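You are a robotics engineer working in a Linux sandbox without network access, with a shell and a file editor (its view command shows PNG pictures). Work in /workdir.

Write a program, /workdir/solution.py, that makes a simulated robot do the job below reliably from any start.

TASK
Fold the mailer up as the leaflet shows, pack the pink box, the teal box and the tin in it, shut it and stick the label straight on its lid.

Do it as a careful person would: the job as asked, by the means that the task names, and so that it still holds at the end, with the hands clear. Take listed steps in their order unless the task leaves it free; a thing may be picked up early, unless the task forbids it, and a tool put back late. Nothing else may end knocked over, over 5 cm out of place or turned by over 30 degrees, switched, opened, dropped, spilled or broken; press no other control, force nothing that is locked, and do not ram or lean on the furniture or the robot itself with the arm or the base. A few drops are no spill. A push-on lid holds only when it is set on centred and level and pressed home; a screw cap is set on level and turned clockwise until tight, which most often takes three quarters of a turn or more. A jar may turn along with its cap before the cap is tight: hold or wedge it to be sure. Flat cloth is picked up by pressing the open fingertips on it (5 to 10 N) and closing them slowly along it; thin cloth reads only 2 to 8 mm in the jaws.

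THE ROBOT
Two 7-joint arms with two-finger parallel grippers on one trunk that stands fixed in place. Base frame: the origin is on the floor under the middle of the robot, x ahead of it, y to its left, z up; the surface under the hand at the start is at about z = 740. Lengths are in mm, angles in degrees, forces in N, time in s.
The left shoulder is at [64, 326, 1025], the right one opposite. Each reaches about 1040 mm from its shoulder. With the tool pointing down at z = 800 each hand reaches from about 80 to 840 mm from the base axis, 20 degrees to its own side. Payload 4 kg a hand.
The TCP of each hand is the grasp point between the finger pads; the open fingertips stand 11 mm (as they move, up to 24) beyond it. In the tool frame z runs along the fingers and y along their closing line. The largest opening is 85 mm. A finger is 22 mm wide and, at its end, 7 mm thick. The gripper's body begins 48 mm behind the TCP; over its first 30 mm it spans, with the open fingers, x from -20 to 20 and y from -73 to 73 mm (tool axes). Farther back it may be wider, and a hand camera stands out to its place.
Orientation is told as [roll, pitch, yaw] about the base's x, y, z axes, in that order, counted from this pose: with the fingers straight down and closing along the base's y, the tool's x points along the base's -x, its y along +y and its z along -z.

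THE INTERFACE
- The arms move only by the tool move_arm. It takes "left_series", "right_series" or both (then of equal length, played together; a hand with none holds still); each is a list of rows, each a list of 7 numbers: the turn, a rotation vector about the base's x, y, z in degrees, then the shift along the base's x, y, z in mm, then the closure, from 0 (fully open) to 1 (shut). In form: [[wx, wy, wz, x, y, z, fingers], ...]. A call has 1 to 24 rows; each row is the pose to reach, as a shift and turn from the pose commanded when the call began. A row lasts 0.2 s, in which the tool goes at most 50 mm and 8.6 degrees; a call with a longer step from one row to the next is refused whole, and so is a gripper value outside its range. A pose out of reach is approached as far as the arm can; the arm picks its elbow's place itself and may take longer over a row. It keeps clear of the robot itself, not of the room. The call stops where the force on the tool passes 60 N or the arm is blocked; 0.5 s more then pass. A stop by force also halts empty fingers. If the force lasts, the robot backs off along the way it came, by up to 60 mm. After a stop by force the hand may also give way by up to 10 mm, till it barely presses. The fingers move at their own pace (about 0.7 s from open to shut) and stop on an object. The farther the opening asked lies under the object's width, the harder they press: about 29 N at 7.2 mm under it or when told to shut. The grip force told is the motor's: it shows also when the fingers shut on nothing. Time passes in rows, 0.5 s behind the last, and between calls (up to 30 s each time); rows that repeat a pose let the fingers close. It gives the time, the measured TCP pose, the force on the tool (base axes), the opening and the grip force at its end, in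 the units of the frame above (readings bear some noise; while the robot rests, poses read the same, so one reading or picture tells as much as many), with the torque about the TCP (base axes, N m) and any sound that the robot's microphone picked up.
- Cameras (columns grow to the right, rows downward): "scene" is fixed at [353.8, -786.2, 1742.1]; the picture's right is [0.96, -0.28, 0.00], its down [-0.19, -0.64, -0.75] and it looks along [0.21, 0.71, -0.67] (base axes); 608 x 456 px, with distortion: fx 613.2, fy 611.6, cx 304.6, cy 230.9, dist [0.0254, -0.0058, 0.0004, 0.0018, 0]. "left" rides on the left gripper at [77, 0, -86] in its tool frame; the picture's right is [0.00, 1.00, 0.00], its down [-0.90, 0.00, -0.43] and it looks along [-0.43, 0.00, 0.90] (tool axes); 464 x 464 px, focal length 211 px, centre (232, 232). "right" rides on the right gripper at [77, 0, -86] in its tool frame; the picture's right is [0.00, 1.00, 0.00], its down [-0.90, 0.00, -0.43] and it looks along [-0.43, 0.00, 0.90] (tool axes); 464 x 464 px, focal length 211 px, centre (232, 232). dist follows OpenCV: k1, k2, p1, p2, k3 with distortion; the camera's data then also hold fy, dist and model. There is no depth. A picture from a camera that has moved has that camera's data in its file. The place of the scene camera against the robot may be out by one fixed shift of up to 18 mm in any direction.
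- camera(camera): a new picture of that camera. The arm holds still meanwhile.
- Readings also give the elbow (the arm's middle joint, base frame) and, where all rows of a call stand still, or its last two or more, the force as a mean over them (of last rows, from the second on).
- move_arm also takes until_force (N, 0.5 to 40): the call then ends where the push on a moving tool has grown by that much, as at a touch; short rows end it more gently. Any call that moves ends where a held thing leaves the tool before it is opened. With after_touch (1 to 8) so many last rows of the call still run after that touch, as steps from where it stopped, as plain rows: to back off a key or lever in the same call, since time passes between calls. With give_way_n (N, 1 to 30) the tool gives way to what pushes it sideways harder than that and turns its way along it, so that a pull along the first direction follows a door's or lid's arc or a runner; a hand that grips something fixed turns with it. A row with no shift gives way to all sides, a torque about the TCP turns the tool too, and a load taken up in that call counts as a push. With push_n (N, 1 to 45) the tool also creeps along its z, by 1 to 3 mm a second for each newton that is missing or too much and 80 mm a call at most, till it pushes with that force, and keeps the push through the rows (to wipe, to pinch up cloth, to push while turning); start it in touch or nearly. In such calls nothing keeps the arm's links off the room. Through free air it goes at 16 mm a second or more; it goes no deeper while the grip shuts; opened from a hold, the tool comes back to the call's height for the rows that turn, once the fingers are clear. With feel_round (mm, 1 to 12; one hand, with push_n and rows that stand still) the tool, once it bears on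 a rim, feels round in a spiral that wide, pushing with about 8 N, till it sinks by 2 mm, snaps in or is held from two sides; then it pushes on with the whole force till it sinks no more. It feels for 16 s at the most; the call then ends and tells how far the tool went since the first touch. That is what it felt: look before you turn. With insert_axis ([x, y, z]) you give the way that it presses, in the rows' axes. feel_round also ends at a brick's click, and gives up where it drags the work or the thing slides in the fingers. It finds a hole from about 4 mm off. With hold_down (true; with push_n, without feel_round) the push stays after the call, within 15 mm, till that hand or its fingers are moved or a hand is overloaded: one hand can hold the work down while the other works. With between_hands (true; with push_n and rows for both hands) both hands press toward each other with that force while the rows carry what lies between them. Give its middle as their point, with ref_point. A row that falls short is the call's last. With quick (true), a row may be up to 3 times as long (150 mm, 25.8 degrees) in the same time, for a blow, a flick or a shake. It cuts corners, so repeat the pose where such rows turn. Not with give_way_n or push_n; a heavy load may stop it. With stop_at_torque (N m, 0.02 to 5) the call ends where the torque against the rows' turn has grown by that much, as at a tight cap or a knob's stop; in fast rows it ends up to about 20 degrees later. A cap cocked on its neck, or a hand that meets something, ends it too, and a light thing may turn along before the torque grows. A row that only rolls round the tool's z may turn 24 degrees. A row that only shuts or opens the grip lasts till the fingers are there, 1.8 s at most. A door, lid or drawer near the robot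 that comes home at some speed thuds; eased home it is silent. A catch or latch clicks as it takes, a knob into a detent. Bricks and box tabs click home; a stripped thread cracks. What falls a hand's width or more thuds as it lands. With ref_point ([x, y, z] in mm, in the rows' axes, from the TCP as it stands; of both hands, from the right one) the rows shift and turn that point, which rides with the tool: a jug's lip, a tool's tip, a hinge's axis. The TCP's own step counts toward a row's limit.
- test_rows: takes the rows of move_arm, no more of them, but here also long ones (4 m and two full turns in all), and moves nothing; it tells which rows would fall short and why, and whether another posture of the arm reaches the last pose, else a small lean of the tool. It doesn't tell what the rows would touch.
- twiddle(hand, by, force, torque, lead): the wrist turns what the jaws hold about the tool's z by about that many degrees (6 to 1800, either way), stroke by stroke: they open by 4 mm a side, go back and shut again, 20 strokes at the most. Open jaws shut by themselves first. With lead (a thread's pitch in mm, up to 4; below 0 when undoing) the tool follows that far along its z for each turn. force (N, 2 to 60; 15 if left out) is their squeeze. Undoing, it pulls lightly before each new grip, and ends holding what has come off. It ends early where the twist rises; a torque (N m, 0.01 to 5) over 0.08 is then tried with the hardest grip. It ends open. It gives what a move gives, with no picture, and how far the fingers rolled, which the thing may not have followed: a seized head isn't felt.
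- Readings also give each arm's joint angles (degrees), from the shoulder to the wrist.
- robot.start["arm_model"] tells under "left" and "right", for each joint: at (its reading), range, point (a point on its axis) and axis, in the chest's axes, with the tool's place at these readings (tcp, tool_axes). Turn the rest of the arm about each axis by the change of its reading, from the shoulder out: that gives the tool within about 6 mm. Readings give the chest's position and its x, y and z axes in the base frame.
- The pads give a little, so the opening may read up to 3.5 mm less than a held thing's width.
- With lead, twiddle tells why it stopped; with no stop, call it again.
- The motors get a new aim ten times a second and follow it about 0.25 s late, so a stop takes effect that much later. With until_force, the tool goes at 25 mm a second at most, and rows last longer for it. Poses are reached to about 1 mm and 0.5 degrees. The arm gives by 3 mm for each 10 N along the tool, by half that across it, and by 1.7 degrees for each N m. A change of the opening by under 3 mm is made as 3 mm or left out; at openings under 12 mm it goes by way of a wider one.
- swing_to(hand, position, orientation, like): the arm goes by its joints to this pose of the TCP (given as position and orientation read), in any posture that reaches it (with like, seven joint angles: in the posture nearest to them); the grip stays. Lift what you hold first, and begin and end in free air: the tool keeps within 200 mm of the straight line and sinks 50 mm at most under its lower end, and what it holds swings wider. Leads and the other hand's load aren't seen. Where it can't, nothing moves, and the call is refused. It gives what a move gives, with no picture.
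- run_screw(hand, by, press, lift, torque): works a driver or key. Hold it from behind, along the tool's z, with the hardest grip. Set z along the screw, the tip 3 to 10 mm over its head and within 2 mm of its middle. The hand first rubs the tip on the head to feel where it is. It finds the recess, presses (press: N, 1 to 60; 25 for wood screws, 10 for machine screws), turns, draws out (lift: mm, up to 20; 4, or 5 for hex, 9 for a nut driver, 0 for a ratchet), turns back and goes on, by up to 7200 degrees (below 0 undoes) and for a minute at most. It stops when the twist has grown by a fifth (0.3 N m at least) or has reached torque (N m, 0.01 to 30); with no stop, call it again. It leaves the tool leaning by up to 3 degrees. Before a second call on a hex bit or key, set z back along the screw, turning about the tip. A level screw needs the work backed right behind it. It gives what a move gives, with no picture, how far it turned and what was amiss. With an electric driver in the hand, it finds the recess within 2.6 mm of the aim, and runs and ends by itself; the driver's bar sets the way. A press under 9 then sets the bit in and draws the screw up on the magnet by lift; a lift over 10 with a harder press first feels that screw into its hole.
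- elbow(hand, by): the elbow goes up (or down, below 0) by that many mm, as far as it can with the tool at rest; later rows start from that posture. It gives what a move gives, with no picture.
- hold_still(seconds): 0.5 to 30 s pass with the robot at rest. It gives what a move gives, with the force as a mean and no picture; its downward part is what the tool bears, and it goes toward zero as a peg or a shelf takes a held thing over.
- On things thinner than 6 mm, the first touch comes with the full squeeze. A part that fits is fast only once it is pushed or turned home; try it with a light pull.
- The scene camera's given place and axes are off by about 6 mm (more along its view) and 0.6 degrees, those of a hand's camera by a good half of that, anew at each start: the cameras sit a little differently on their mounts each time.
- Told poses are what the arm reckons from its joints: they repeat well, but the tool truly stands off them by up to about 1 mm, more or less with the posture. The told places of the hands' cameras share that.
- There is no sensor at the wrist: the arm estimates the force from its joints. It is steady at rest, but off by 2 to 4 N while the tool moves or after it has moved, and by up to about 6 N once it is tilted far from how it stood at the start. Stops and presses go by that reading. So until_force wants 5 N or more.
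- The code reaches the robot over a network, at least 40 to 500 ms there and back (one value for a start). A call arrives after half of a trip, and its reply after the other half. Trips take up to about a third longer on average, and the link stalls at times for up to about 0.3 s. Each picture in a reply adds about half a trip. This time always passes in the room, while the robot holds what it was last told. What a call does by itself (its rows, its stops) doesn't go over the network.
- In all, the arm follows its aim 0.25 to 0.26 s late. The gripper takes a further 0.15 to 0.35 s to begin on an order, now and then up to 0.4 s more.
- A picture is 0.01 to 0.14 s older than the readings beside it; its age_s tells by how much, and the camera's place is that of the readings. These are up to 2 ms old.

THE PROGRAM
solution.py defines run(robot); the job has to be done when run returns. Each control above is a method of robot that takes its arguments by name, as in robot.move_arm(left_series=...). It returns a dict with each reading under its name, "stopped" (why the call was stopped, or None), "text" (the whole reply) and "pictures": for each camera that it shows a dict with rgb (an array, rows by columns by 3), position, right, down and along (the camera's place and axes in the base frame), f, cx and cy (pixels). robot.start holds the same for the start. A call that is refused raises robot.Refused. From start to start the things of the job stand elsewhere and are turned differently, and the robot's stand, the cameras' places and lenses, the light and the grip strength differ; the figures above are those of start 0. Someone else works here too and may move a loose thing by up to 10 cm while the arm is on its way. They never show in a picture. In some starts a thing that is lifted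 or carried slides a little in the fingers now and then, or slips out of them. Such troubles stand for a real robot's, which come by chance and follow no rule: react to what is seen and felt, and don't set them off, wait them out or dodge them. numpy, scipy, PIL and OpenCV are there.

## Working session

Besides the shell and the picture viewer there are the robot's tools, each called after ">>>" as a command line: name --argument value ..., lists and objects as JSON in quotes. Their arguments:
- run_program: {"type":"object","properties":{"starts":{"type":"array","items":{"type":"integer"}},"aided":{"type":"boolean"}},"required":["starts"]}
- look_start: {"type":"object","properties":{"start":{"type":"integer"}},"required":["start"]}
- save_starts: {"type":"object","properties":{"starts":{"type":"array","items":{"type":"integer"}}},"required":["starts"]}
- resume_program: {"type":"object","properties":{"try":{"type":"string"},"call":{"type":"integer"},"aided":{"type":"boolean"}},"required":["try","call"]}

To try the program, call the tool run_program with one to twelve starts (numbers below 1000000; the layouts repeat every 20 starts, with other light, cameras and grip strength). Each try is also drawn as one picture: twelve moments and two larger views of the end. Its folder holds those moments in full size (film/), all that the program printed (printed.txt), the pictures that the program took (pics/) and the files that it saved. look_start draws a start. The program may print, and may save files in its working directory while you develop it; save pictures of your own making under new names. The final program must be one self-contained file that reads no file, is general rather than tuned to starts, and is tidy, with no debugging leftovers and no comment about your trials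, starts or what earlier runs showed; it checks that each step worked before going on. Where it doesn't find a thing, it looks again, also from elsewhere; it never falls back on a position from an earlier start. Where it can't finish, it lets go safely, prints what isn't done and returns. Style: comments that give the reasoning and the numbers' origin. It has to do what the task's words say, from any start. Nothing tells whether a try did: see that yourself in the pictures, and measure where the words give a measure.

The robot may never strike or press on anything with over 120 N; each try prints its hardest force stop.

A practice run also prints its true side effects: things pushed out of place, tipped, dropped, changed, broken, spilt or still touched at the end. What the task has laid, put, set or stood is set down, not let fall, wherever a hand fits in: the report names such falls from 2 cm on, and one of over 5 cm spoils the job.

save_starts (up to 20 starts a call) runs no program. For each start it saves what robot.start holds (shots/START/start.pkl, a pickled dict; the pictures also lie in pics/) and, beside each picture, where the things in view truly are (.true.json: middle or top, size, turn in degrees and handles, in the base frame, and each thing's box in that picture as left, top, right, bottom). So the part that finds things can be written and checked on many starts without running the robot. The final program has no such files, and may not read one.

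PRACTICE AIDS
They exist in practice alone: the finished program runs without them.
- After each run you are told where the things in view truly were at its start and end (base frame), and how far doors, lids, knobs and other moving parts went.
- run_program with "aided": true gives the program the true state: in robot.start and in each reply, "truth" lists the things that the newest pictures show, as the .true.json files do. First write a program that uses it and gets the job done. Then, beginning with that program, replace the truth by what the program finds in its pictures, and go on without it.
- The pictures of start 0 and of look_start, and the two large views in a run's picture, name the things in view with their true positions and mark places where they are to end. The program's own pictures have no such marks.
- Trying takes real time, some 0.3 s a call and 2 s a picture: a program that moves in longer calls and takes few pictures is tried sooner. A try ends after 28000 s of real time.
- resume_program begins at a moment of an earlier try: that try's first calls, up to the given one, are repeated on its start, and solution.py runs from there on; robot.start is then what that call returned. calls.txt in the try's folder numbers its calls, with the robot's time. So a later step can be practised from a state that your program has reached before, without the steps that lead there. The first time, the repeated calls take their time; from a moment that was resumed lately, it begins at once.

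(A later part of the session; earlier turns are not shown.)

```bash
cd /workdir && cat src/f_items.py
```

```text
# -------------------------------------------------------------------------- packing
#
# The left hand does it, its jaws closing along the box. It leans 12 degrees to the front and
# takes each thing a little before its middle, to keep off the upright lid. The far end of the
# box is filled first, so that a thing that slips does not land on another.

BOX_SLOTS = {RIGHT: (46, 19), LEFT: (-46, 19)}
TIN_SLOT = (0, -16)
GRIP_OFFSET = {'pink box': 8, 'teal box': 8, 'tin': 1}
WIDE = 66   # the jaws' opening: 11 mm to spare on either side of a thing
SKIM = 36   # things travel this high: over the others (24), yet too low to come to harm


def item_grip(frame, lean, offset, z=0):
    """On a thing that stands `z` over the frame."""
    return frame.tip((0, -offset, 11 + z), leaning(LEFT, 0, lean), 42).opened(0)


def from_shoulder(x, y):
    """Distance and bearing from the left shoulder."""
    return np.hypot(x - 60, y - 330), np.degrees(np.arctan2(y - 330, x - 60))


def grip_frames(table, name, item, solids):
    """The frames in which the jaws fit the thing, the best first: room beside it, the arm straight on."""
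    straight = from_shoulder(item['x'], item['y'])[1] - 80
    yaws = straight + np.arange(0, 360, 30) if name == 'tin' else item['yaw'] + np.arange(0, 360, 90)
    low, tall = (Map.distance([solid for solid in solids if solid[:, 2].max() > TABLE + z]) for z in (10, 70))

    def drawback(frame):
        fingers = frame.at([(x, y, 0) for x in (-40, -28, 28, 40) for y in (-18, 4)])
        body = frame.at([(-73, -25, 0), (73, -25, 0), (0, -40, 0), (0, -110, 0)])
        room = min(table.clearance(fingers).min() - 12, Map.read(low, fingers).min() - 5)
        return (40 * max(0, -room) + 10 * max(0, 20 - Map.read(tall, body).min())
                + abs(wrap(spin_of(frame.R)[2] - straight)))

    return sorted([Frame.on_table(item['x'], item['y'], yaw) for yaw in yaws], key=drawback)


def way_into(box, slot):
    """(frame, height) from beside the box over its left wall, keeping to the front, down into the slot."""
    beside, (x, y) = box.shifted(-215, -24, 0), slot
    entry = box.shifted(x - 20, -24, 3) if y < 0 else box.shifted(x, y, 3)
    return [(beside, SKIM), (beside, 61), (entry, 58), (box.shifted(x, y, 3), 58), (box.shifted(x, y, 3), -1)]


def carry_item(hand, name, grip, way, wide):
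    """Take the thing, the jaws `wide` open, carry it along and set it down at the last pose by touch."""
    hand.go(grip.opened(wide).backed(45))
    if hand.go(grip.opened(wide), until_force=12):
        raise Trouble(f'a finger met something beside the {name}')
    hand.go(*[grip] * 5)
    check_grip(hand, 18, 47, f'the {name}')     # 42 or 44 mm across, or half that if it has tipped over
    try:
        hand.go(*way[:-1], step=40, carrying=True)
    except Trouble:
        if hand.gap > 18:   # it is still held, and has to stand on something before the jaws let go
            hand.go(hand.aim.raised(grip.p[2] - hand.aim.p[2]), until_force=12, carrying=True)
        raise
    check_grip(hand, 18, 47, f'the {name}')
    if hand.go(way[-1], until_force=12, carrying=True) and hand.aim.p[2] > way[-1].p[2] + 12:
        hand.go(way[-2], *way[:-2][::-1], step=40, carrying=True)
        hand.go(grip, until_force=12, carrying=True)
        raise Trouble(f'the {name} met something on its way down, and was put back')
    loose = hand.aim.opened(52)
    hand.go(*[loose] * 5, loose.raised(90), step=20)


def slide_inward(rig, box, place):
    """Next to a side wall there is no room for a finger: the fingertips draw the thing along by its top."""
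    side = RIGHT if place[0] > 0 else LEFT
    hand, over = rig.hands[side], box.tip((place[0], 0.7 * place[1], 70), leaning(side, 8, 12))
    hold_side_wall(rig, box, -side)
    hand.reach([over, over.raised(-55)])
    hand.go(over.raised(-55), until_force=10)
    pressed = hand.aim.raised(-5)
    slid = pressed._replace(p=pressed.p + box.R[:, 0] * (side * 34 - place[0]))
    hand.go(pressed, slid, step=4)
    hand.go(slid.raised(90))
    leave_side_wall(rig, box, -side)


def shift_inside(hand, box, name, place, slot):
    """Carry a thing from one place in the box to another; the jaws square it up as they close."""
    wide = min(WIDE, 2 * (76 - abs(place[0])))    # the wall is at 85, the finger 7 thick
    grip, *way = [item_grip(box.shifted(*at, 3), 12, place[1] / 5, z)   # a little off the nearer long wall
                  for at, z in ((place, 0), (place, SKIM), (slot, SKIM), (slot, -1))]
    hand.reach([grip.opened(wide).backed(45), grip, *way])
    carry_item(hand, name, grip, way, wide)


def free_spot(table, solids, others, item):
    """The nearest place off these solids with room all round, in easy reach; failing that, a tighter one."""
    reach = from_shoulder(*Map.CELLS.T[:2])[0]
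    for room, near, far in ((58, 370, 730), (42, 330, 800)):
        good = (table.field > room) & (Map.distance(solids) > 55) & (Map.distance(others) > room + 10)
        spots = Map.CELLS[good.ravel() & (Map.CELLS[:, 0] > table.edge + room - 8) & (Map.CELLS[:, 1] > 150)
                          & (reach > near) & (reach < far)]
        if len(spots):
            return spots[np.linalg.norm(spots - frame_of(item).origin, axis=1).argmin()]
    raise Trouble('there is no free place on the table')


def seen_inside(box, name, views):
    """Where in the box the thing lies (good to 4 mm), if half of its top or more shows.

    Its sides show as well, which draws the mean 3 mm toward the left hand's camera.
    """
    spots = np.array([(x, y, 25) for x in range(-84, 85, 3) for y in range(-48, 49, 3)])
    shows = max((view.sample(np.uint8(view.masks[name]), view.project(box.at(spots))) for view in views),
                key=sum)
    return np.average(spots[:, :2], 0, shows) + (3, 0) if shows.sum() * 3 ** 2 > 750 else None
```

```bash
cd /workdir && cat src/h_job.py
```

```text
# -------------------------------------------------------------------------- the job

BOTH = (LEFT, RIGHT)
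OVERVIEWS = ((600, 260, 10), (470, 200, 0), (620, 380, 25), (620, 140, 25))   # x, sideways, lean


class Job:
    def __init__(self, robot):
        self.rig = Rig(robot)
        self.hands = self.rig.hands
        self.state = None       # the mailer's place and the angles of its creases
        self.items, self.label, self.table = {}, None, None
        self.first_place = self.place = None

    @property
    def box(self):
        return frame_of(self.state)

    # Looking

    def pictures(self, sides, pose_of):
        self.rig.send(sides, pose_of)
        return [self.hands[side].picture() for side in sides]

    def overviews(self):
        """More and more pictures of the whole table, from one place after another."""
        views = []
        for x, y, lean in OVERVIEWS:
            views = [*views, *self.pictures(BOTH, lambda hand: Pose(
                vec(x, -hand.side * y, TABLE + 340), spin(-Y * lean) @ upright(0), 85))]
            yield views

    def survey(self):
        """Find everything, and fit the cameras' mounts to the blank seen from all round."""
        first = self.rig.robot.start['pictures']
        self.rig.together(lambda side: [self.hands[side].aim.above(330)])
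        for hand in self.hands.values():
            hand.swing(hand.station(upright(0)), HOME)
        for views in self.overviews():
            views = views + [View(first[hand.name], hand) for hand in self.hands.values()]
            self.state, quality = fit(MAILER, views, Map.blank(views), POSE_DOUBT)
            if quality > 0.4:
                break
        else:
            raise Trouble('the flat mailer is not to be seen')
        x, y, _ = self.box.at(HUB)
        spot = Frame.on_table(min(x, 620), y, SQUARE)
        # Turning tells a shift of the camera from one of the blank; height tells it from a tilt.
        views += self.pictures(BOTH, lambda hand: Pose(spot.at((hand.side * 130, -50, 150)), upright(0), 85))
        views += self.pictures(BOTH, lambda hand: viewpoint(spot, hand.side, -hand.side * 90))
        views += self.pictures(BOTH, lambda hand: Pose(spot.at((hand.side * 130, 40, 150)), upright(180), 85))
        self.state, quality = fit(MAILER, views, self.state, POSE_DOUBT, list(self.hands.values()))
        if quality < 0.6:
            raise Trouble('the pictures of the mailer do not agree')
        self.label = self.find_label(views)
        self.items = {name: self.find_item(name, views) for name in ITEMS}
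        self.table = Map(views, mailer_solids(self.state) + self.item_solids())

    def find(self, what, views, candidates):
        """The first of the `candidates` that these views give, or else further ones."""
        for views in chain([views], self.overviews()):
            for state in candidates(views):
                return state
        raise Trouble(f'the {what} is not to be seen')

    def find_item(self, name, views):
        return self.find(name, views, lambda views: (sightings(SHAPES[name], views, 0)
                                                     or sightings(SHAPES[name], views, 0, tipped=True)))

    def find_label(self, views):
        def on_feeder(state, views):
            top = frame_of(state).at([(x, y, FEEDER_TOP) for x in (-40, 0, 40) for y in (50, 90)])
            return max(view.sample(np.uint8(view.masks['feeder']), view.project(top)).mean()
                       for view in views) > 0.8

        return self.find('label', views, lambda views: [
            state for state in sightings(LABEL, views, FEEDER_TOP) if on_feeder(state, views)])

    def item_solids(self, but=None):
        return [SHAPES[name].solids(item)[0] for name, item in self.items.items() if name != but]

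    def look(self, sides=BOTH, expect=()):
        """Fit the mailer anew. `expect` has the creases that have just been worked, as they usually rest."""
        guess = {**self.state, **dict(expect)}
        spot = Frame.on_table(min(guess['x'], 620), guess['y'], SQUARE)
        for turn, enough in ((0, 0.6), (60, 0.6), (-120, 0.5), (-60, 0.45)):
            views = self.pictures(sides, lambda hand: viewpoint(
                spot, hand.side, lean_and_heading(hand.aim.R)[1] + turn))
            state, quality = locate(views, guess, list(expect))
            if quality > enough:
                self.state = state
                return views
        raise Trouble('the mailer is not to be seen')

    # Doing and checking

    def attempt(self, what, act, sides=BOTH):
        """Run an action; if it goes wrong, the hands at work let go and back out."""
        try:
            act()
            return True
        except Trouble as trouble:
            print(f'While trying to {what}: {trouble}')
            for side in sides:
                self.hands[side].withdraw()
            return False

    def fold(self, what, act, least, expect, sides=BOTH):
        """Do it until the creases stand at their `least` angles; `expect` is how they usually rest."""
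        for _ in range(4):
            went_well = self.attempt(what, act, sides)
            self.look(sides, expect if went_well else {name: self.state[name] for name in expect})
            if all(self.state[name] >= angle for name, angle in least.items()):
                return
        raise Trouble(f'could not {what}')

    def park(self, *sides):
        self.rig.send(sides, Hand.parking)

    def lies_at(self, goal, near):
        return (np.linalg.norm(self.box.origin - goal.origin) < near
                and abs(wrap(self.state['yaw'] - SQUARE)) < near / 2)

    # Making room

    def handle_item(self, name, leans, offset, stops_from):
        """Look at the thing from close by, take it, and carry it through the (frame, height) stops."""
        hand = self.hands[LEFT]
        solids = mailer_solids(self.state) + self.item_solids(but=name)

        def poses(frame, lean):
            stops = [(frame, 0), (frame, SKIM), *stops_from(frame)]
            return [item_grip(at, lean, offset, z) for at, z in stops]

        for _ in range(4):
            item = self.items[name]
            for lean, frame in product(leans, grip_frames(self.table, name, item, solids)[:3]):
                over = item_grip(frame, lean, offset).opened(WIDE).backed(120)
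                if hand.best_room([over, *poses(frame, lean)]) > 6:
                    break
            else:
                raise Trouble(f'the {name} is out of reach')
            hand.reach([over, *poses(frame, lean)])
            now = self.items[name] = self.find_item(name, [hand.picture()])
            turned = 0 if name == 'tin' else wrap(now['yaw'] - item['yaw'], 90)
            moved = np.hypot(now['x'] - item['x'], now['y'] - item['y'])
            if moved < 15 and abs(turned) < 12:
                if np.linalg.norm(hand.aim.p - over.p) > 5:     # it had to look from elsewhere
                    hand.reach([over, *poses(frame, lean)])
                grip, *way = poses(Frame(frame_of(now).origin, spin(Z * turned) @ frame.R), lean)
                return carry_item(hand, name, grip, way, WIDE)
        raise Trouble(f'the {name} does not stay put')

    def move_aside(self, name, solids):
        spot = free_spot(self.table, solids + mailer_solids(self.state), self.item_solids(but=name),
                         self.items[name])

        def stops(frame):
            return [(Frame(spot, frame.R), SKIM), (Frame(spot, frame.R), -1)]

        self.park(RIGHT)
        self.attempt(f'move the {name} aside', lambda: self.handle_item(name, (12, 25, 38), 0, stops), [LEFT])
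        self.items[name] = self.find_item(name, [self.hands[LEFT].picture()])

    def clear(self, solids):
        """Move the things that lie on the ground of these solids."""
        for _ in range(3 * len(ITEMS)):
            away = dict(zip(self.items, Map.away(solids, self.items.values())))
            if min(away.values()) > 45:
                return
            self.move_aside(min(away, key=away.get), solids)
        raise Trouble('could not clear a place for the mailer')

    def bring_to(self, goal, walls):
        """Drag the mailer there by an ear of one of these walls, which still lie flat."""
        for _ in range(8):
            if self.lies_at(goal, 10):
                return
            frames = route(self.table, self.state, goal)
            own = [self.box.local(solid) for solid in mailer_solids(self.state)]
            self.clear([frame.at(solid) for frame in frames for solid in own] + low_zones(goal, self.place))
            self.park(*BOTH)
            hand, ear, count = choose_ear(self.rig, self.table, self.state, self.items, walls, frames)
            name = ('ear', ear.side, ear.wall)
            if self.attempt('drag the mailer',
                            lambda: drag_by_ear(hand, ear, self.state[name] < 30, frames[:count])):
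                end = frames[count - 1]
                self.state.update(x=end.origin[0], y=end.origin[1], yaw=spin_of(end.R)[2])
            self.look(expect={name: 45 if ear.side == LEFT else 13})
        raise Trouble('could not bring the mailer to its place')

    def lay_out(self):
        """The back wall is worked from behind, so the mailer lies nearer for that than for the rest."""
        edge, standing = self.table.edge, {**self.state, 'back': 90}
        self.place = work_place(self.table, standing, self.items,
                                np.arange(max(545, edge + 55), max(585, edge + 60), 10), (565, 30))
        nearest, ideal = max(470, edge + 35), (520, self.place.origin[1])
        self.first_place = work_place(self.table, self.state, self.items,
                                      np.arange(nearest, max(541, nearest + 1), 10), ideal)
        self.bring_to(self.first_place, (BACK, FRONT))
        self.clear(low_zones(self.first_place, self.place))

    def keep_in_place(self):
        if not self.lies_at(self.place, 20):
            frames = route(self.table, self.state, self.place)
            if self.attempt('put the box back', lambda: drag_by_wall(self.rig, self.box, frames)):
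                self.state.update(x=self.place.origin[0], y=self.place.origin[1], yaw=SQUARE)
            self.look()

    # Folding

    def raise_wall(self, wall):
        name = 'back' if wall == BACK else 'front'
        left, right = ('ear', LEFT, wall), ('ear', RIGHT, wall)
        self.fold(f'bend the {name} wall up',
                  lambda: bend_wall(self.rig, self.box, wall, self.state[left] < 30),
                  {name: 45}, {name: 67, left: 0})
        self.fold(f'crease the {name} wall', lambda: crease_wall(self.rig, self.box, wall, self.state[name]),
                  {name: 80}, {name: 89, left: -39, right: -39})

    def raise_back_wall(self):
        self.raise_wall(BACK)

    def raise_front_wall(self):
        self.bring_to(self.place, (FRONT,))
        self.raise_wall(FRONT)

    def close_side(self, side):
        rig, holder = self.rig, self.hands[-side]
        ears = [('ear', side, wall) for wall in (BACK, FRONT)]
        outer, top, inner = (('outer', side), ('top', side), ('inner', side))
        self.keep_in_place()
        for _ in range(3):
            held = self.box
            if self.attempt('hold the front wall', lambda: take_front_wall(rig, held, holder.side)):
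                break
            self.look()
        else:
            raise Trouble('could not hold the front wall')
        self.fold('fold the ears in', lambda: fold_ears(rig, self.box, side),
                  dict.fromkeys(ears, 55), dict.fromkeys(ears, 83), [side])
        self.fold('lift the side flap', lambda: scoop_side(rig, self.box, side, held),
                  {outer: 18}, {outer: 33}, [side])
        self.fold('roll the side wall',
                  lambda: roll_side(rig, self.box, side, self.state[top] + self.state[inner] > 40),
                  {outer: 80, top: 60, inner: 60}, dict.fromkeys((outer, top, inner), 90), [side])
        leave_front_wall(holder, held)
        self.state.update(dict.fromkeys(ears, 90))
        self.look()

    def close_sides(self):
        for side in BOTH:
            self.close_side(side)

    def place_inside(self, name):
        """Find the thing again. Returns where in the box it lies, or None if it is not in there."""
        views = self.look([LEFT])
        place = seen_inside(self.box, name, views)
        if place is None:
            self.items[name] = self.find_item(name, views)
            place = self.box.local(frame_of(self.items[name]).origin)[:2]
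        return place if (np.abs(place) < (85, 48)).all() else None

    def put_in_slot(self, name, place, slot):
        if place is not None:
            return shift_inside(self.hands[LEFT], self.box, name, place, slot)
        if from_shoulder(self.items[name]['x'], self.items[name]['y'])[0] > 760:
            self.move_aside(name, low_zones(self.box))
        self.handle_item(name, [12], GRIP_OFFSET[name], lambda frame: way_into(self.box, slot))

    def pack_item(self, name, slot):
        """Returns where in the box it came to lie. One that slips in is taken again and set down."""
        place = None
        for tries_left in range(7, -1, -1):
            self.keep_in_place()
            self.park(RIGHT)
            if place is not None and abs(place[0]) > 48:
                self.attempt(f'slide the {name} inward', lambda: slide_inward(self.rig, self.box, place))
                set_down = False
            else:
                set_down = self.attempt(f'pack the {name}', lambda: self.put_in_slot(name, place, slot), [LEFT])
            place = self.place_inside(name)
            if place is not None and (set_down and np.linalg.norm(place - slot) < 10 or tries_left < 2):
                del self.items[name]
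                return place
        raise Trouble(f'could not pack the {name}')

    def pack(self):
        pink_at = self.pack_item('pink box', BOX_SLOTS[RIGHT])
        self.pack_item('teal box', BOX_SLOTS[LEFT if pink_at[0] > 0 else RIGHT])
        self.pack_item('tin', TIN_SLOT)

    def shut(self):
        rig, wings = self.rig, [('wing', side) for side in BOTH]
        self.keep_in_place()
        self.look()
        self.fold('bend the wings in', lambda: bend_wings(rig, self.box),
                  dict.fromkeys(wings, 45), dict.fromkeys(wings, 67))
        self.fold('crease the wings', lambda: crease_wings(rig, self.box),
                  dict.fromkeys(wings, 79), dict.fromkeys(wings, 97))
        self.keep_in_place()
        self.fold('bend the tuck flap', lambda: bend_tuck(rig, self.box), {'tuck': 30}, {'tuck': 46})
        self.fold('shut the lid', lambda: shut_lid(rig, self.box, self.state['lid'], self.state['tuck']),
                  {'lid': 72}, {'lid': 90, 'tuck': 90})

    # Labelling

    def label_place(self):
        return self.box.shifted(*LABEL_PLACE)

    def move_label(self):
        close = frame_of(self.label).tip((0, -30, 180), leaning(RIGHT, 0, 15), 85)
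        self.label = self.find_label(self.pictures([RIGHT], lambda hand: close))
        feeder, place = frame_of(self.label), self.label_place()
        self.park(*BOTH)
        hand, grip = choose_label_grip(self.rig, feeder, place)
        hand.reach(grip.all_poses(feeder, place), 190, back=40)
        peel_label(hand, grip, feeder)
        lay_label(hand, grip, place)

    def label_on_lid(self):
        return label_at(self.look(), self.label_place())

    def stick_label(self):
        for _ in range(3):
            self.attempt('move the label', self.move_label)
            for side in BOTH:   # one after the other: the right arm may lie under the left
                self.park(side)
            label = self.label_on_lid()
            if label:
                break
        else:
            raise Trouble('could not get the label onto the lid')
        self.park(LEFT)
        press_label(self.hands[RIGHT], Frame.on_table(label['x'], label['y'], label['yaw']))
        label = self.label_on_lid()
        if not label or abs(wrap(label['yaw'] - self.state['yaw'], 180)) > 6:
            raise Trouble('the label does not lie straight on the lid')


def run(robot):
    job = Job(robot)
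    steps = [('find the things', job.survey), ('lay the blank out', job.lay_out),
             ('raise the back wall', job.raise_back_wall), ('raise the front wall', job.raise_front_wall),
             ('close the sides', job.close_sides), ('pack the things', job.pack),
             ('shut the lid', job.shut), ('stick the label on', job.stick_label)]
    try:
        while steps:
            steps[0][1]()
            del steps[0]
        print('The mailer is folded, packed, shut and labelled.')
    except Exception as trouble:    # whatever it was, the hands have to let go and get clear
        print(f'Stopped: {trouble}. Not done: {", ".join(what for what, _ in steps)}.')
        for hand in job.hands.values():
            hand.withdraw()
    with suppress(Trouble):
        job.park(*BOTH)
```

```bash
cd /workdir && cat src/a_base.py src/b_robot.py
```

```text
"""Fold a roll-end mailer, pack it, shut it and label it, with two arms.

The hand cameras fit a jointed model of the mailer to its outline against the table.
Every step starts from such a fit, and the next fit tells whether it worked or has to
be done again. Lengths are in mm, angles in degrees, forces in N.

The mailer's own frame has its origin under the middle of the floor panel, x along
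the box's length, y toward the lid and z up. The work is done with y pointing away
from the robot, so that each hand has one end of the box to itself.
"""
from collections import namedtuple
from contextlib import suppress
from itertools import chain, product

import cv2
import numpy as np
from scipy.ndimage import map_coordinates
from scipy.spatial.transform import Rotation

TABLE = 740.0           # height of the work surface in the base frame
LEFT, RIGHT = -1, 1     # sign of the mailer's x on that side
FRONT, BACK = -1, 1     # sign of the mailer's y at that wall
SQUARE = -90.0          # the mailer's yaw with its front wall toward the robot
X, Y, Z = np.eye(3)


class Trouble(Exception):
    """A step could not be carried through."""


class OutOfReach(Trouble):
    """The arm fell short of a pose, without having touched anything."""


# ------------------------------------------------------------------------ geometry

def vec(*values):
    return np.array(values, float)


def unit(v):
    return np.asarray(v, float) / np.linalg.norm(v)


def sin(degrees):
    return np.sin(np.radians(degrees))


def cos(degrees):
    return np.cos(np.radians(degrees))


def wrap(degrees, period=360):
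    return (degrees + period / 2) % period - period / 2


def spin(rotvec):
    """Rotation matrix of a rotation vector in degrees."""
    return cv2.Rodrigues(np.radians(np.asarray(rotvec, float)))[0]


def spin_of(R):
    return Rotation.from_matrix(R).as_rotvec(degrees=True)


def tool(z, x):
    """Tool axes: fingers along z, camera as nearly toward x as that allows."""
    z = unit(z)
    x = unit(x - np.dot(x, z) * z)
    return np.c_[x, np.cross(z, x), z]


def leaning(side, out, front, camera=-Y):
    """A tool that points down, its top leaning out to one side and to the front."""
    return spin(X * front) @ tool((-side * sin(out), 0, -cos(out)), camera)


def pinching(along, across, slant, camera=1):
    """Jaws flat on a flap that runs `along`, coming at its edge `slant` toward `across`."""
    return tool(-along * cos(slant) - across * sin(slant),
                camera * (along * sin(slant) - across * cos(slant)))


def tip_reach(gap):
    """How far the fingertips stand beyond the TCP: they swing on links 57 mm long."""
    return np.sqrt(57.15 ** 2 - (gap / 2 - 5.5) ** 2) - 32.7


class Pose(namedtuple('Pose', 'p R gap')):
    """Place and axes of the TCP, and the opening of the jaws."""

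    def opened(self, gap):
        return self._replace(gap=gap)

    def backed(self, distance):
        return self._replace(p=self.p - self.R[:, 2] * distance)

    def raised(self, distance):
        return self._replace(p=self.p + Z * distance)

    def above(self, height):
        return self.raised(max(0, TABLE + height - self.p[2]))


class Frame:
    def __init__(self, origin, R):
        self.origin, self.R = np.asarray(origin, float), R

    @classmethod
    def on_table(cls, x, y, yaw):
        return cls((x, y, TABLE), spin(Z * yaw))

    def at(self, points):
        return np.asarray(points, float) @ self.R.T + self.origin

    def local(self, points):
        return (np.asarray(points, float) - self.origin) @ self.R

    def shifted(self, *offset):
        return Frame(self.at(offset), self.R)

    def hinged(self, pivot, rotvec):
        """This frame turned about a line through `pivot`, both given in its own axes."""
        R = spin(rotvec)
        return Frame(self.at(pivot - R @ pivot), self.R @ R)

    def tip(self, point, R, gap=0, spot=(0, 0, 0)):
        """The pose that puts the middle of the fingertips, or a `spot` off it, at `point`."""
        R = self.R @ R
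        return Pose(self.at(point) - R @ (Z * tip_reach(gap) + spot), R, gap)

    def pad(self, point, R, gap, toward, ahead=0):
        """The same for the end of one pad: that of the finger on the side `toward`."""
        return self.tip(point, R, gap, (0, np.sign(R[:, 1] @ toward) * gap / 2, ahead))


def sweep(pose_at, *keys, step=6):
    """Poses from the first key (left out) through the others, at most `step` apart."""
    keys = [np.atleast_1d(key).astype(float) for key in keys]
    poses = []
    for a, b in zip(keys, keys[1:]):
        n = max(1, int(np.ceil(np.abs(b - a).max() / step)))
        poses += [pose_at(*(a + (b - a) * k / n)) for k in range(1, n + 1)]
    return poses


def rows_through(start, poses, step=48, turn=8.4):
    """Cut the way into rows within the interface's limits (50 mm, 8.6 or, rolling, 24 degrees)."""
    rows = []
    for goal in poses:
        shift, rotvec = goal.p - start.p, spin_of(goal.R @ start.R.T)
        rolls = np.linalg.norm(shift) + np.linalg.norm(np.cross(rotvec, start.R[:, 2])) < 1e-3
        n = max(np.linalg.norm(shift) / step, np.linalg.norm(rotvec) / (23 if rolls else turn))
        n = max(1, int(np.ceil(n - 1e-6)))
        rows += [Pose(start.p + shift * k / n, spin(rotvec * k / n) @ start.R, goal.gap)
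                 for k in range(1, n + 1)]
        start = goal
    return rows


def lean_and_heading(R):
    """Split tool axes into a lean from the vertical (a rotation vector) and the camera's heading."""
    axis = np.cross(-Z, R[:, 2])
    size = np.linalg.norm(axis)
    lean = axis / max(size, 1e-9) * np.degrees(np.arctan2(size, -R[2, 2]))
    camera = spin(-lean) @ R[:, 0]
    return lean, np.degrees(np.arctan2(camera[1], camera[0]))


def upright(heading):
    return tool(-Z, vec(cos(heading), sin(heading), 0))


def crossing(start, goal, long_way=False):
    """From one pose to another in free air. Large turns are made first, on the spot."""
    (lean0, heading0), (lean1, heading1) = lean_and_heading(start.R), lean_and_heading(goal.R)
    change = wrap(heading1 - heading0)
    if long_way:
        change -= 360 * np.sign(change)
    poses = []
    if abs(change) > 60:
        poses = [Pose(start.p, spin(lean0) @ upright(heading0 + change * k / 4), goal.gap)
                 for k in range(1, 5)]
        heading0, change = heading0 + change, 0
    n = max(1, int(np.ceil((abs(change) + np.linalg.norm(lean1 - lean0)) / 25)))
    return poses + [Pose(start.p + (goal.p - start.p) * k / n,
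                         spin(lean0 + (lean1 - lean0) * k / n) @ upright(heading0 + change * k / n),
                         goal.gap) for k in range(1, n + 1)]
# ----------------------------------------------------------------------- the robot

CLEAR = 235         # a TCP this high passes over the upright lid, which ends at 188
ALOFT = 300         # from here the arm may swing by its joints, which dips the tool by up to 50
ROOM = 14           # degrees that every joint should keep from its stops
HOME = vec(-25, 14, -42, 90, 10, 80, -17)   # elbow up and out, every joint far from its stops
TOOL_DOWN = np.diag([-1.0, 1.0, -1.0])


class Arm:
    """The arm's kinematics, to tell beforehand whether a step would run a joint into its stop."""

    def __init__(self, start, name):
        model = start['arm_model'][name]
        chest, axes = np.array(start['chest position']), np.array(start['chest axes'])
        self.rest = np.array(model['at'])
        self.low, self.high = np.array(model['range'], float).T
        self.low[3] += 10   # a nearly straight elbow has no strength and follows poorly
        self.points = np.array(model['point']) @ axes + chest
        self.axes = np.array([unit(a) for a in np.array(model['axis']) @ axes])
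        self.tcp = np.array(model['tcp']) @ axes + chest
        self.R = Rotation.from_matrix((np.array(model['tool_axes']) @ axes).T).as_matrix()

    def forward(self, joints):
        R, t = np.eye(3), np.zeros(3)
        points, axes = np.zeros((7, 3)), np.zeros((7, 3))
        for i, change in enumerate(joints - self.rest):
            points[i], axes[i] = R @ self.points[i] + t, R @ self.axes[i]
            R = R @ spin(self.axes[i] * change)
            t = points[i] - R @ self.points[i]
        return R @ self.tcp + t, R @ self.R, points, axes

    def solve(self, joints, pose, rounds=10):
        """The nearest joint angles that give the pose (damped least squares), or None."""
        for _ in range(rounds):
            p, R, points, axes = self.forward(joints)
            error = np.r_[(pose.p - p) / 300, cv2.Rodrigues(pose.R @ R.T)[0].ravel()]
            if np.abs(error).max() < 2e-3:
                return joints
            J = np.vstack([np.cross(axes, p - points).T / 300, axes.T])
            change = J.T @ np.linalg.solve(J @ J.T + 1e-3 * np.eye(6), error)
            joints = joints + np.degrees(change * min(1, 0.4 / np.abs(change).max()))
        return None

    def room(self, joints, start, poses):
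        """The least distance of any joint from a stop, on the way and on rising from its end."""
        least = 90.0
        for pose in rows_through(start, [*poses, self.lifted(poses[-1], ALOFT)], 70, 17):
            joints = self.solve(joints, pose)
            if joints is None:
                return -90.0
            least = min(least, (joints - self.low).min(), (self.high - joints).min())
            if least < -10:
                break
        return least

    def stretch(self, pose):
        """From the shoulder to the wrist, which lies 310 mm behind the TCP. The arm is 735 mm long."""
        return pose.backed(310).p - self.points[1]

    def lifted(self, pose, height):
        """The pose at that height; far out, the tool has to lean toward the shoulder for it."""
        if pose.p[2] >= TABLE + height:
            return pose
        pose = pose.above(height)
        for _ in range(20):
            if np.linalg.norm(self.stretch(pose)) > 700:
                pose = pose._replace(R=spin(2 * unit(np.cross(pose.R[:, 2], self.stretch(pose)))) @ pose.R)
        return pose

    def hop(self, start, goal, height, back=0, long_way=False):
        """Rise to `height`, cross over, and come down; the last `back` mm run along the fingers."""
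        rise, near = self.lifted(start, height), goal.backed(back)
        poses = [rise] + crossing(rise, self.lifted(near, height), long_way) + [near, goal]
        return [b for a, b in zip([start] + poses, poses)
                if b.gap != a.gap or not (np.allclose(a.p, b.p) and np.allclose(a.R, b.R))] or [goal]

    def postures(self, pose):
        """Joint angles for the pose: elbow more or less out to its own side, wrist either way."""
        found = []
        for out in (15, 45, 75):
            for wrist in ((0, 70, -90), (0, 70, 90), (120, -70, 0), (-120, -70, 0)):
                joints = self.solve(np.r_[-0.5 * out, 25 + 0.6 * out, -out, 95, wrist], pose, 40)
                if joints is not None:
                    joints = wrap(joints)
                    inside = min((joints - self.low).min(), (self.high - joints).min()) > 8
                    if inside and not any(np.abs(joints - q).max() < 12 for q in found):
                        found.append(joints)
        return found


class Hand:
    def __init__(self, rig, name, side):
        self.rig, self.name, self.side = rig, name, side
        self.arm = Arm(rig.robot.start, name)
        self.aim = self.pose        # the pose last commanded; rows count from it
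        self.mount = np.zeros(6)    # shift and turn of the camera off its told place
        self.table_look = None      # the table's colour and brightness in this camera

    def read(self, what):
        return np.array(self.rig.reading[f'{self.name}_{what}'], float)

    @property
    def gap(self):
        return float(self.read('finger_gap'))

    @property
    def pose(self):
        R = Rotation.from_euler('xyz', self.read('orientation'), degrees=True).as_matrix()
        return Pose(self.read('position'), R @ TOOL_DOWN, min(85.0, self.gap))

    def go(self, *poses, step=48, turn=8.4, **options):
        return self.rig.play({self: rows_through(self.aim, poses, step, turn)}, **options)

    def plans(self, poses, height=CLEAR, back=0):
        """(room, way to the first pose) for turning the short and the long way round."""
        for long_way in (False, True):
            way = self.arm.hop(self.aim, poses[0], height, back, long_way)
            yield self.arm.room(self.read('joint angles'), self.aim, way + poses[1:]), way

    def way_to(self, poses, height=CLEAR, back=0):
        """A way to the first pose from which the others can be followed; may change posture."""
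        def best_plan():
            best = (-np.inf, None)
            for plan in self.plans(poses, height, back):
                best = max(best, plan, key=lambda plan: plan[0])
                if best[0] >= ROOM:
                    break
            return best

        room, way = best_plan()
        if room < ROOM:
            choices = [q for rated, q in self.better_postures(poses, height, back)
                       if rated > max(room + 4, 1)]
            if self.change_posture(poses[0].R, choices):
                room, way = best_plan()
        if room < 1 and self.change_posture(upright(0), [HOME]):
            room, way = best_plan()
        if room < 1:
            raise Trouble(f'the {self.name} arm cannot reach')
        return way

    def best_room(self, poses, height=CLEAR):
        """The room that `reach` could get for these poses, in this posture or another."""
        if any(np.linalg.norm(self.arm.stretch(pose)) > 735 for pose in poses):
            return -90.0
        room = max(room for room, _ in self.plans(poses, height))
        return room if room >= ROOM else max([room] + [r for r, _ in self.better_postures(poses, height)])

    def reach(self, poses, height=CLEAR, back=0):
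        self.go(*self.way_to(poses, height, back))

    def station(self, R):
        """Where the arm changes posture: its wrist before the shoulder, the TCP above everything."""
        wrist = self.arm.points[1] + vec(380, 0, 0)
        wrist[1] = -self.side * 280
        p = wrist + 310 * R[:, 2]
        return Pose(vec(p[0], p[1], TABLE + 330), R, self.aim.gap)

    def better_postures(self, poses, height=CLEAR, back=0):
        """(room, joint angles) at the station, the best first; a short swing counts for a little."""
        station, now = self.station(poses[0].R), self.read('joint angles')
        way = self.arm.hop(station, poses[0], height, back) + poses[1:]
        rated = [(self.arm.room(q, station, way), q) for q in self.arm.postures(station)]
        return sorted(rated, key=lambda r: np.abs(r[1] - now).max() / 30 - min(r[0], 30))

    def change_posture(self, R, choices):
        if choices:
            with suppress(OutOfReach):  # with a joint at its stop, the swing is the only way on
                self.go(self.arm.lifted(self.aim, ALOFT))
        return any(self.swing(self.station(R), joints) for joints in choices)

    def swing(self, pose, joints):
        angles = Rotation.from_matrix(pose.R @ TOOL_DOWN).as_euler('xyz', degrees=True)
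        try:
            self.rig.reading = self.rig.robot.swing_to(
                hand=self.name, position=pose.p.tolist(), orientation=angles.tolist(),
                like=joints.tolist())
        except self.rig.robot.Refused:
            return False
        self.aim = self.pose.opened(self.aim.gap)
        return True

    def parking(self):
        """Out on the hand's own side, clear of the other arm's work."""
        return Pose(vec(470, -self.side * 360, TABLE + ALOFT), upright(lean_and_heading(self.aim.R)[1]), 60)

    def withdraw(self):
        """Let go of whatever the jaws are on, and back out along the fingers."""
        loose = self.pose.opened(min(85, self.gap + 16))
        for poses in ([loose] * 5, [loose.backed(50)], [self.arm.lifted(loose.backed(50), CLEAR)]):
            with suppress(Trouble):
                self.go(*poses, step=20)

    def picture(self):
        return View(self.rig.robot.camera(camera=self.name)['pictures'][self.name], self)


class Rig:
    def __init__(self, robot):
        self.robot, self.reading = robot, robot.start
        self.hands = {LEFT: Hand(self, 'left', LEFT), RIGHT: Hand(self, 'right', RIGHT)}
        self.clicks = 0

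    def together(self, poses_of, step=48, turn=8.4):
        """Move both hands at once; `poses_of` gives the poses for a side."""
        return self.play({hand: rows_through(hand.aim, poses_of(side), step, turn)
                          for side, hand in self.hands.items()})

    def send(self, sides, pose_of):
        """Bring these hands through free air, each to its pose, at the same time."""
        hands = [self.hands[side] for side in sides]
        ways = {hand: hand.way_to([pose_of(hand)]) for hand in hands}
        self.play({hand: rows_through(hand.aim, way) for hand, way in ways.items()})

    def pause(self, seconds):
        self.reading = self.robot.hold_still(seconds=seconds)

    def play(self, rows, carrying=False, **options):
        """Send the rows, 24 to a call. Returns whether `until_force` ended them at a touch."""
        length = max(map(len, rows.values()))
        rows = {hand: r + r[-1:] * (length - len(r)) for hand, r in rows.items()}
        while any(rows.values()):
            series = {f'{hand.name}_series':
                      [[*spin_of(row.R @ hand.aim.R.T).tolist(), *(row.p - hand.aim.p).tolist(),
                        float(1 - row.gap / 85)] for row in r[:24]] for hand, r in rows.items()}
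            try:
                self.reading = self.robot.move_arm(**series, **options)
            except self.robot.Refused as refusal:
                raise Trouble(f'a move was refused: {refusal}')
            stopped, short = self.reading['stopped'], 'out of reach' in self.reading['text']
            self.clicks += 'click' in str(self.reading.get('heard'))
            if not (stopped or short):
                for hand, r in rows.items():
                    hand.aim, rows[hand] = r[:24][-1], r[24:]
                continue
            # After a stop the rows count from where the hands then stand, the idle one too.
            row = int(stopped.split('row ')[1].split()[0]) if 'row ' in (stopped or '') else 1
            idle = {hand: [hand.aim] * length for hand in self.hands.values() if stopped}
            rows = {hand: r[min(row, len(r)) - 1:] for hand, r in {**idle, **rows}.items()}
            for hand, r in rows.items():
                hand.aim = hand.pose.opened(r[0].gap)
            if stopped and 'left the tool' in stopped and not carrying:
                # Card that slides out between two fingers counts as let go; that is no fault.
                return self.play({hand: rows_through(hand.aim, r) for hand, r in rows.items()}, **options)
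            if stopped and 'until_force' in options and 'left the tool' not in stopped:
                return True
            raise Trouble(stopped) if stopped else OutOfReach('a pose was out of reach')
        return False
```

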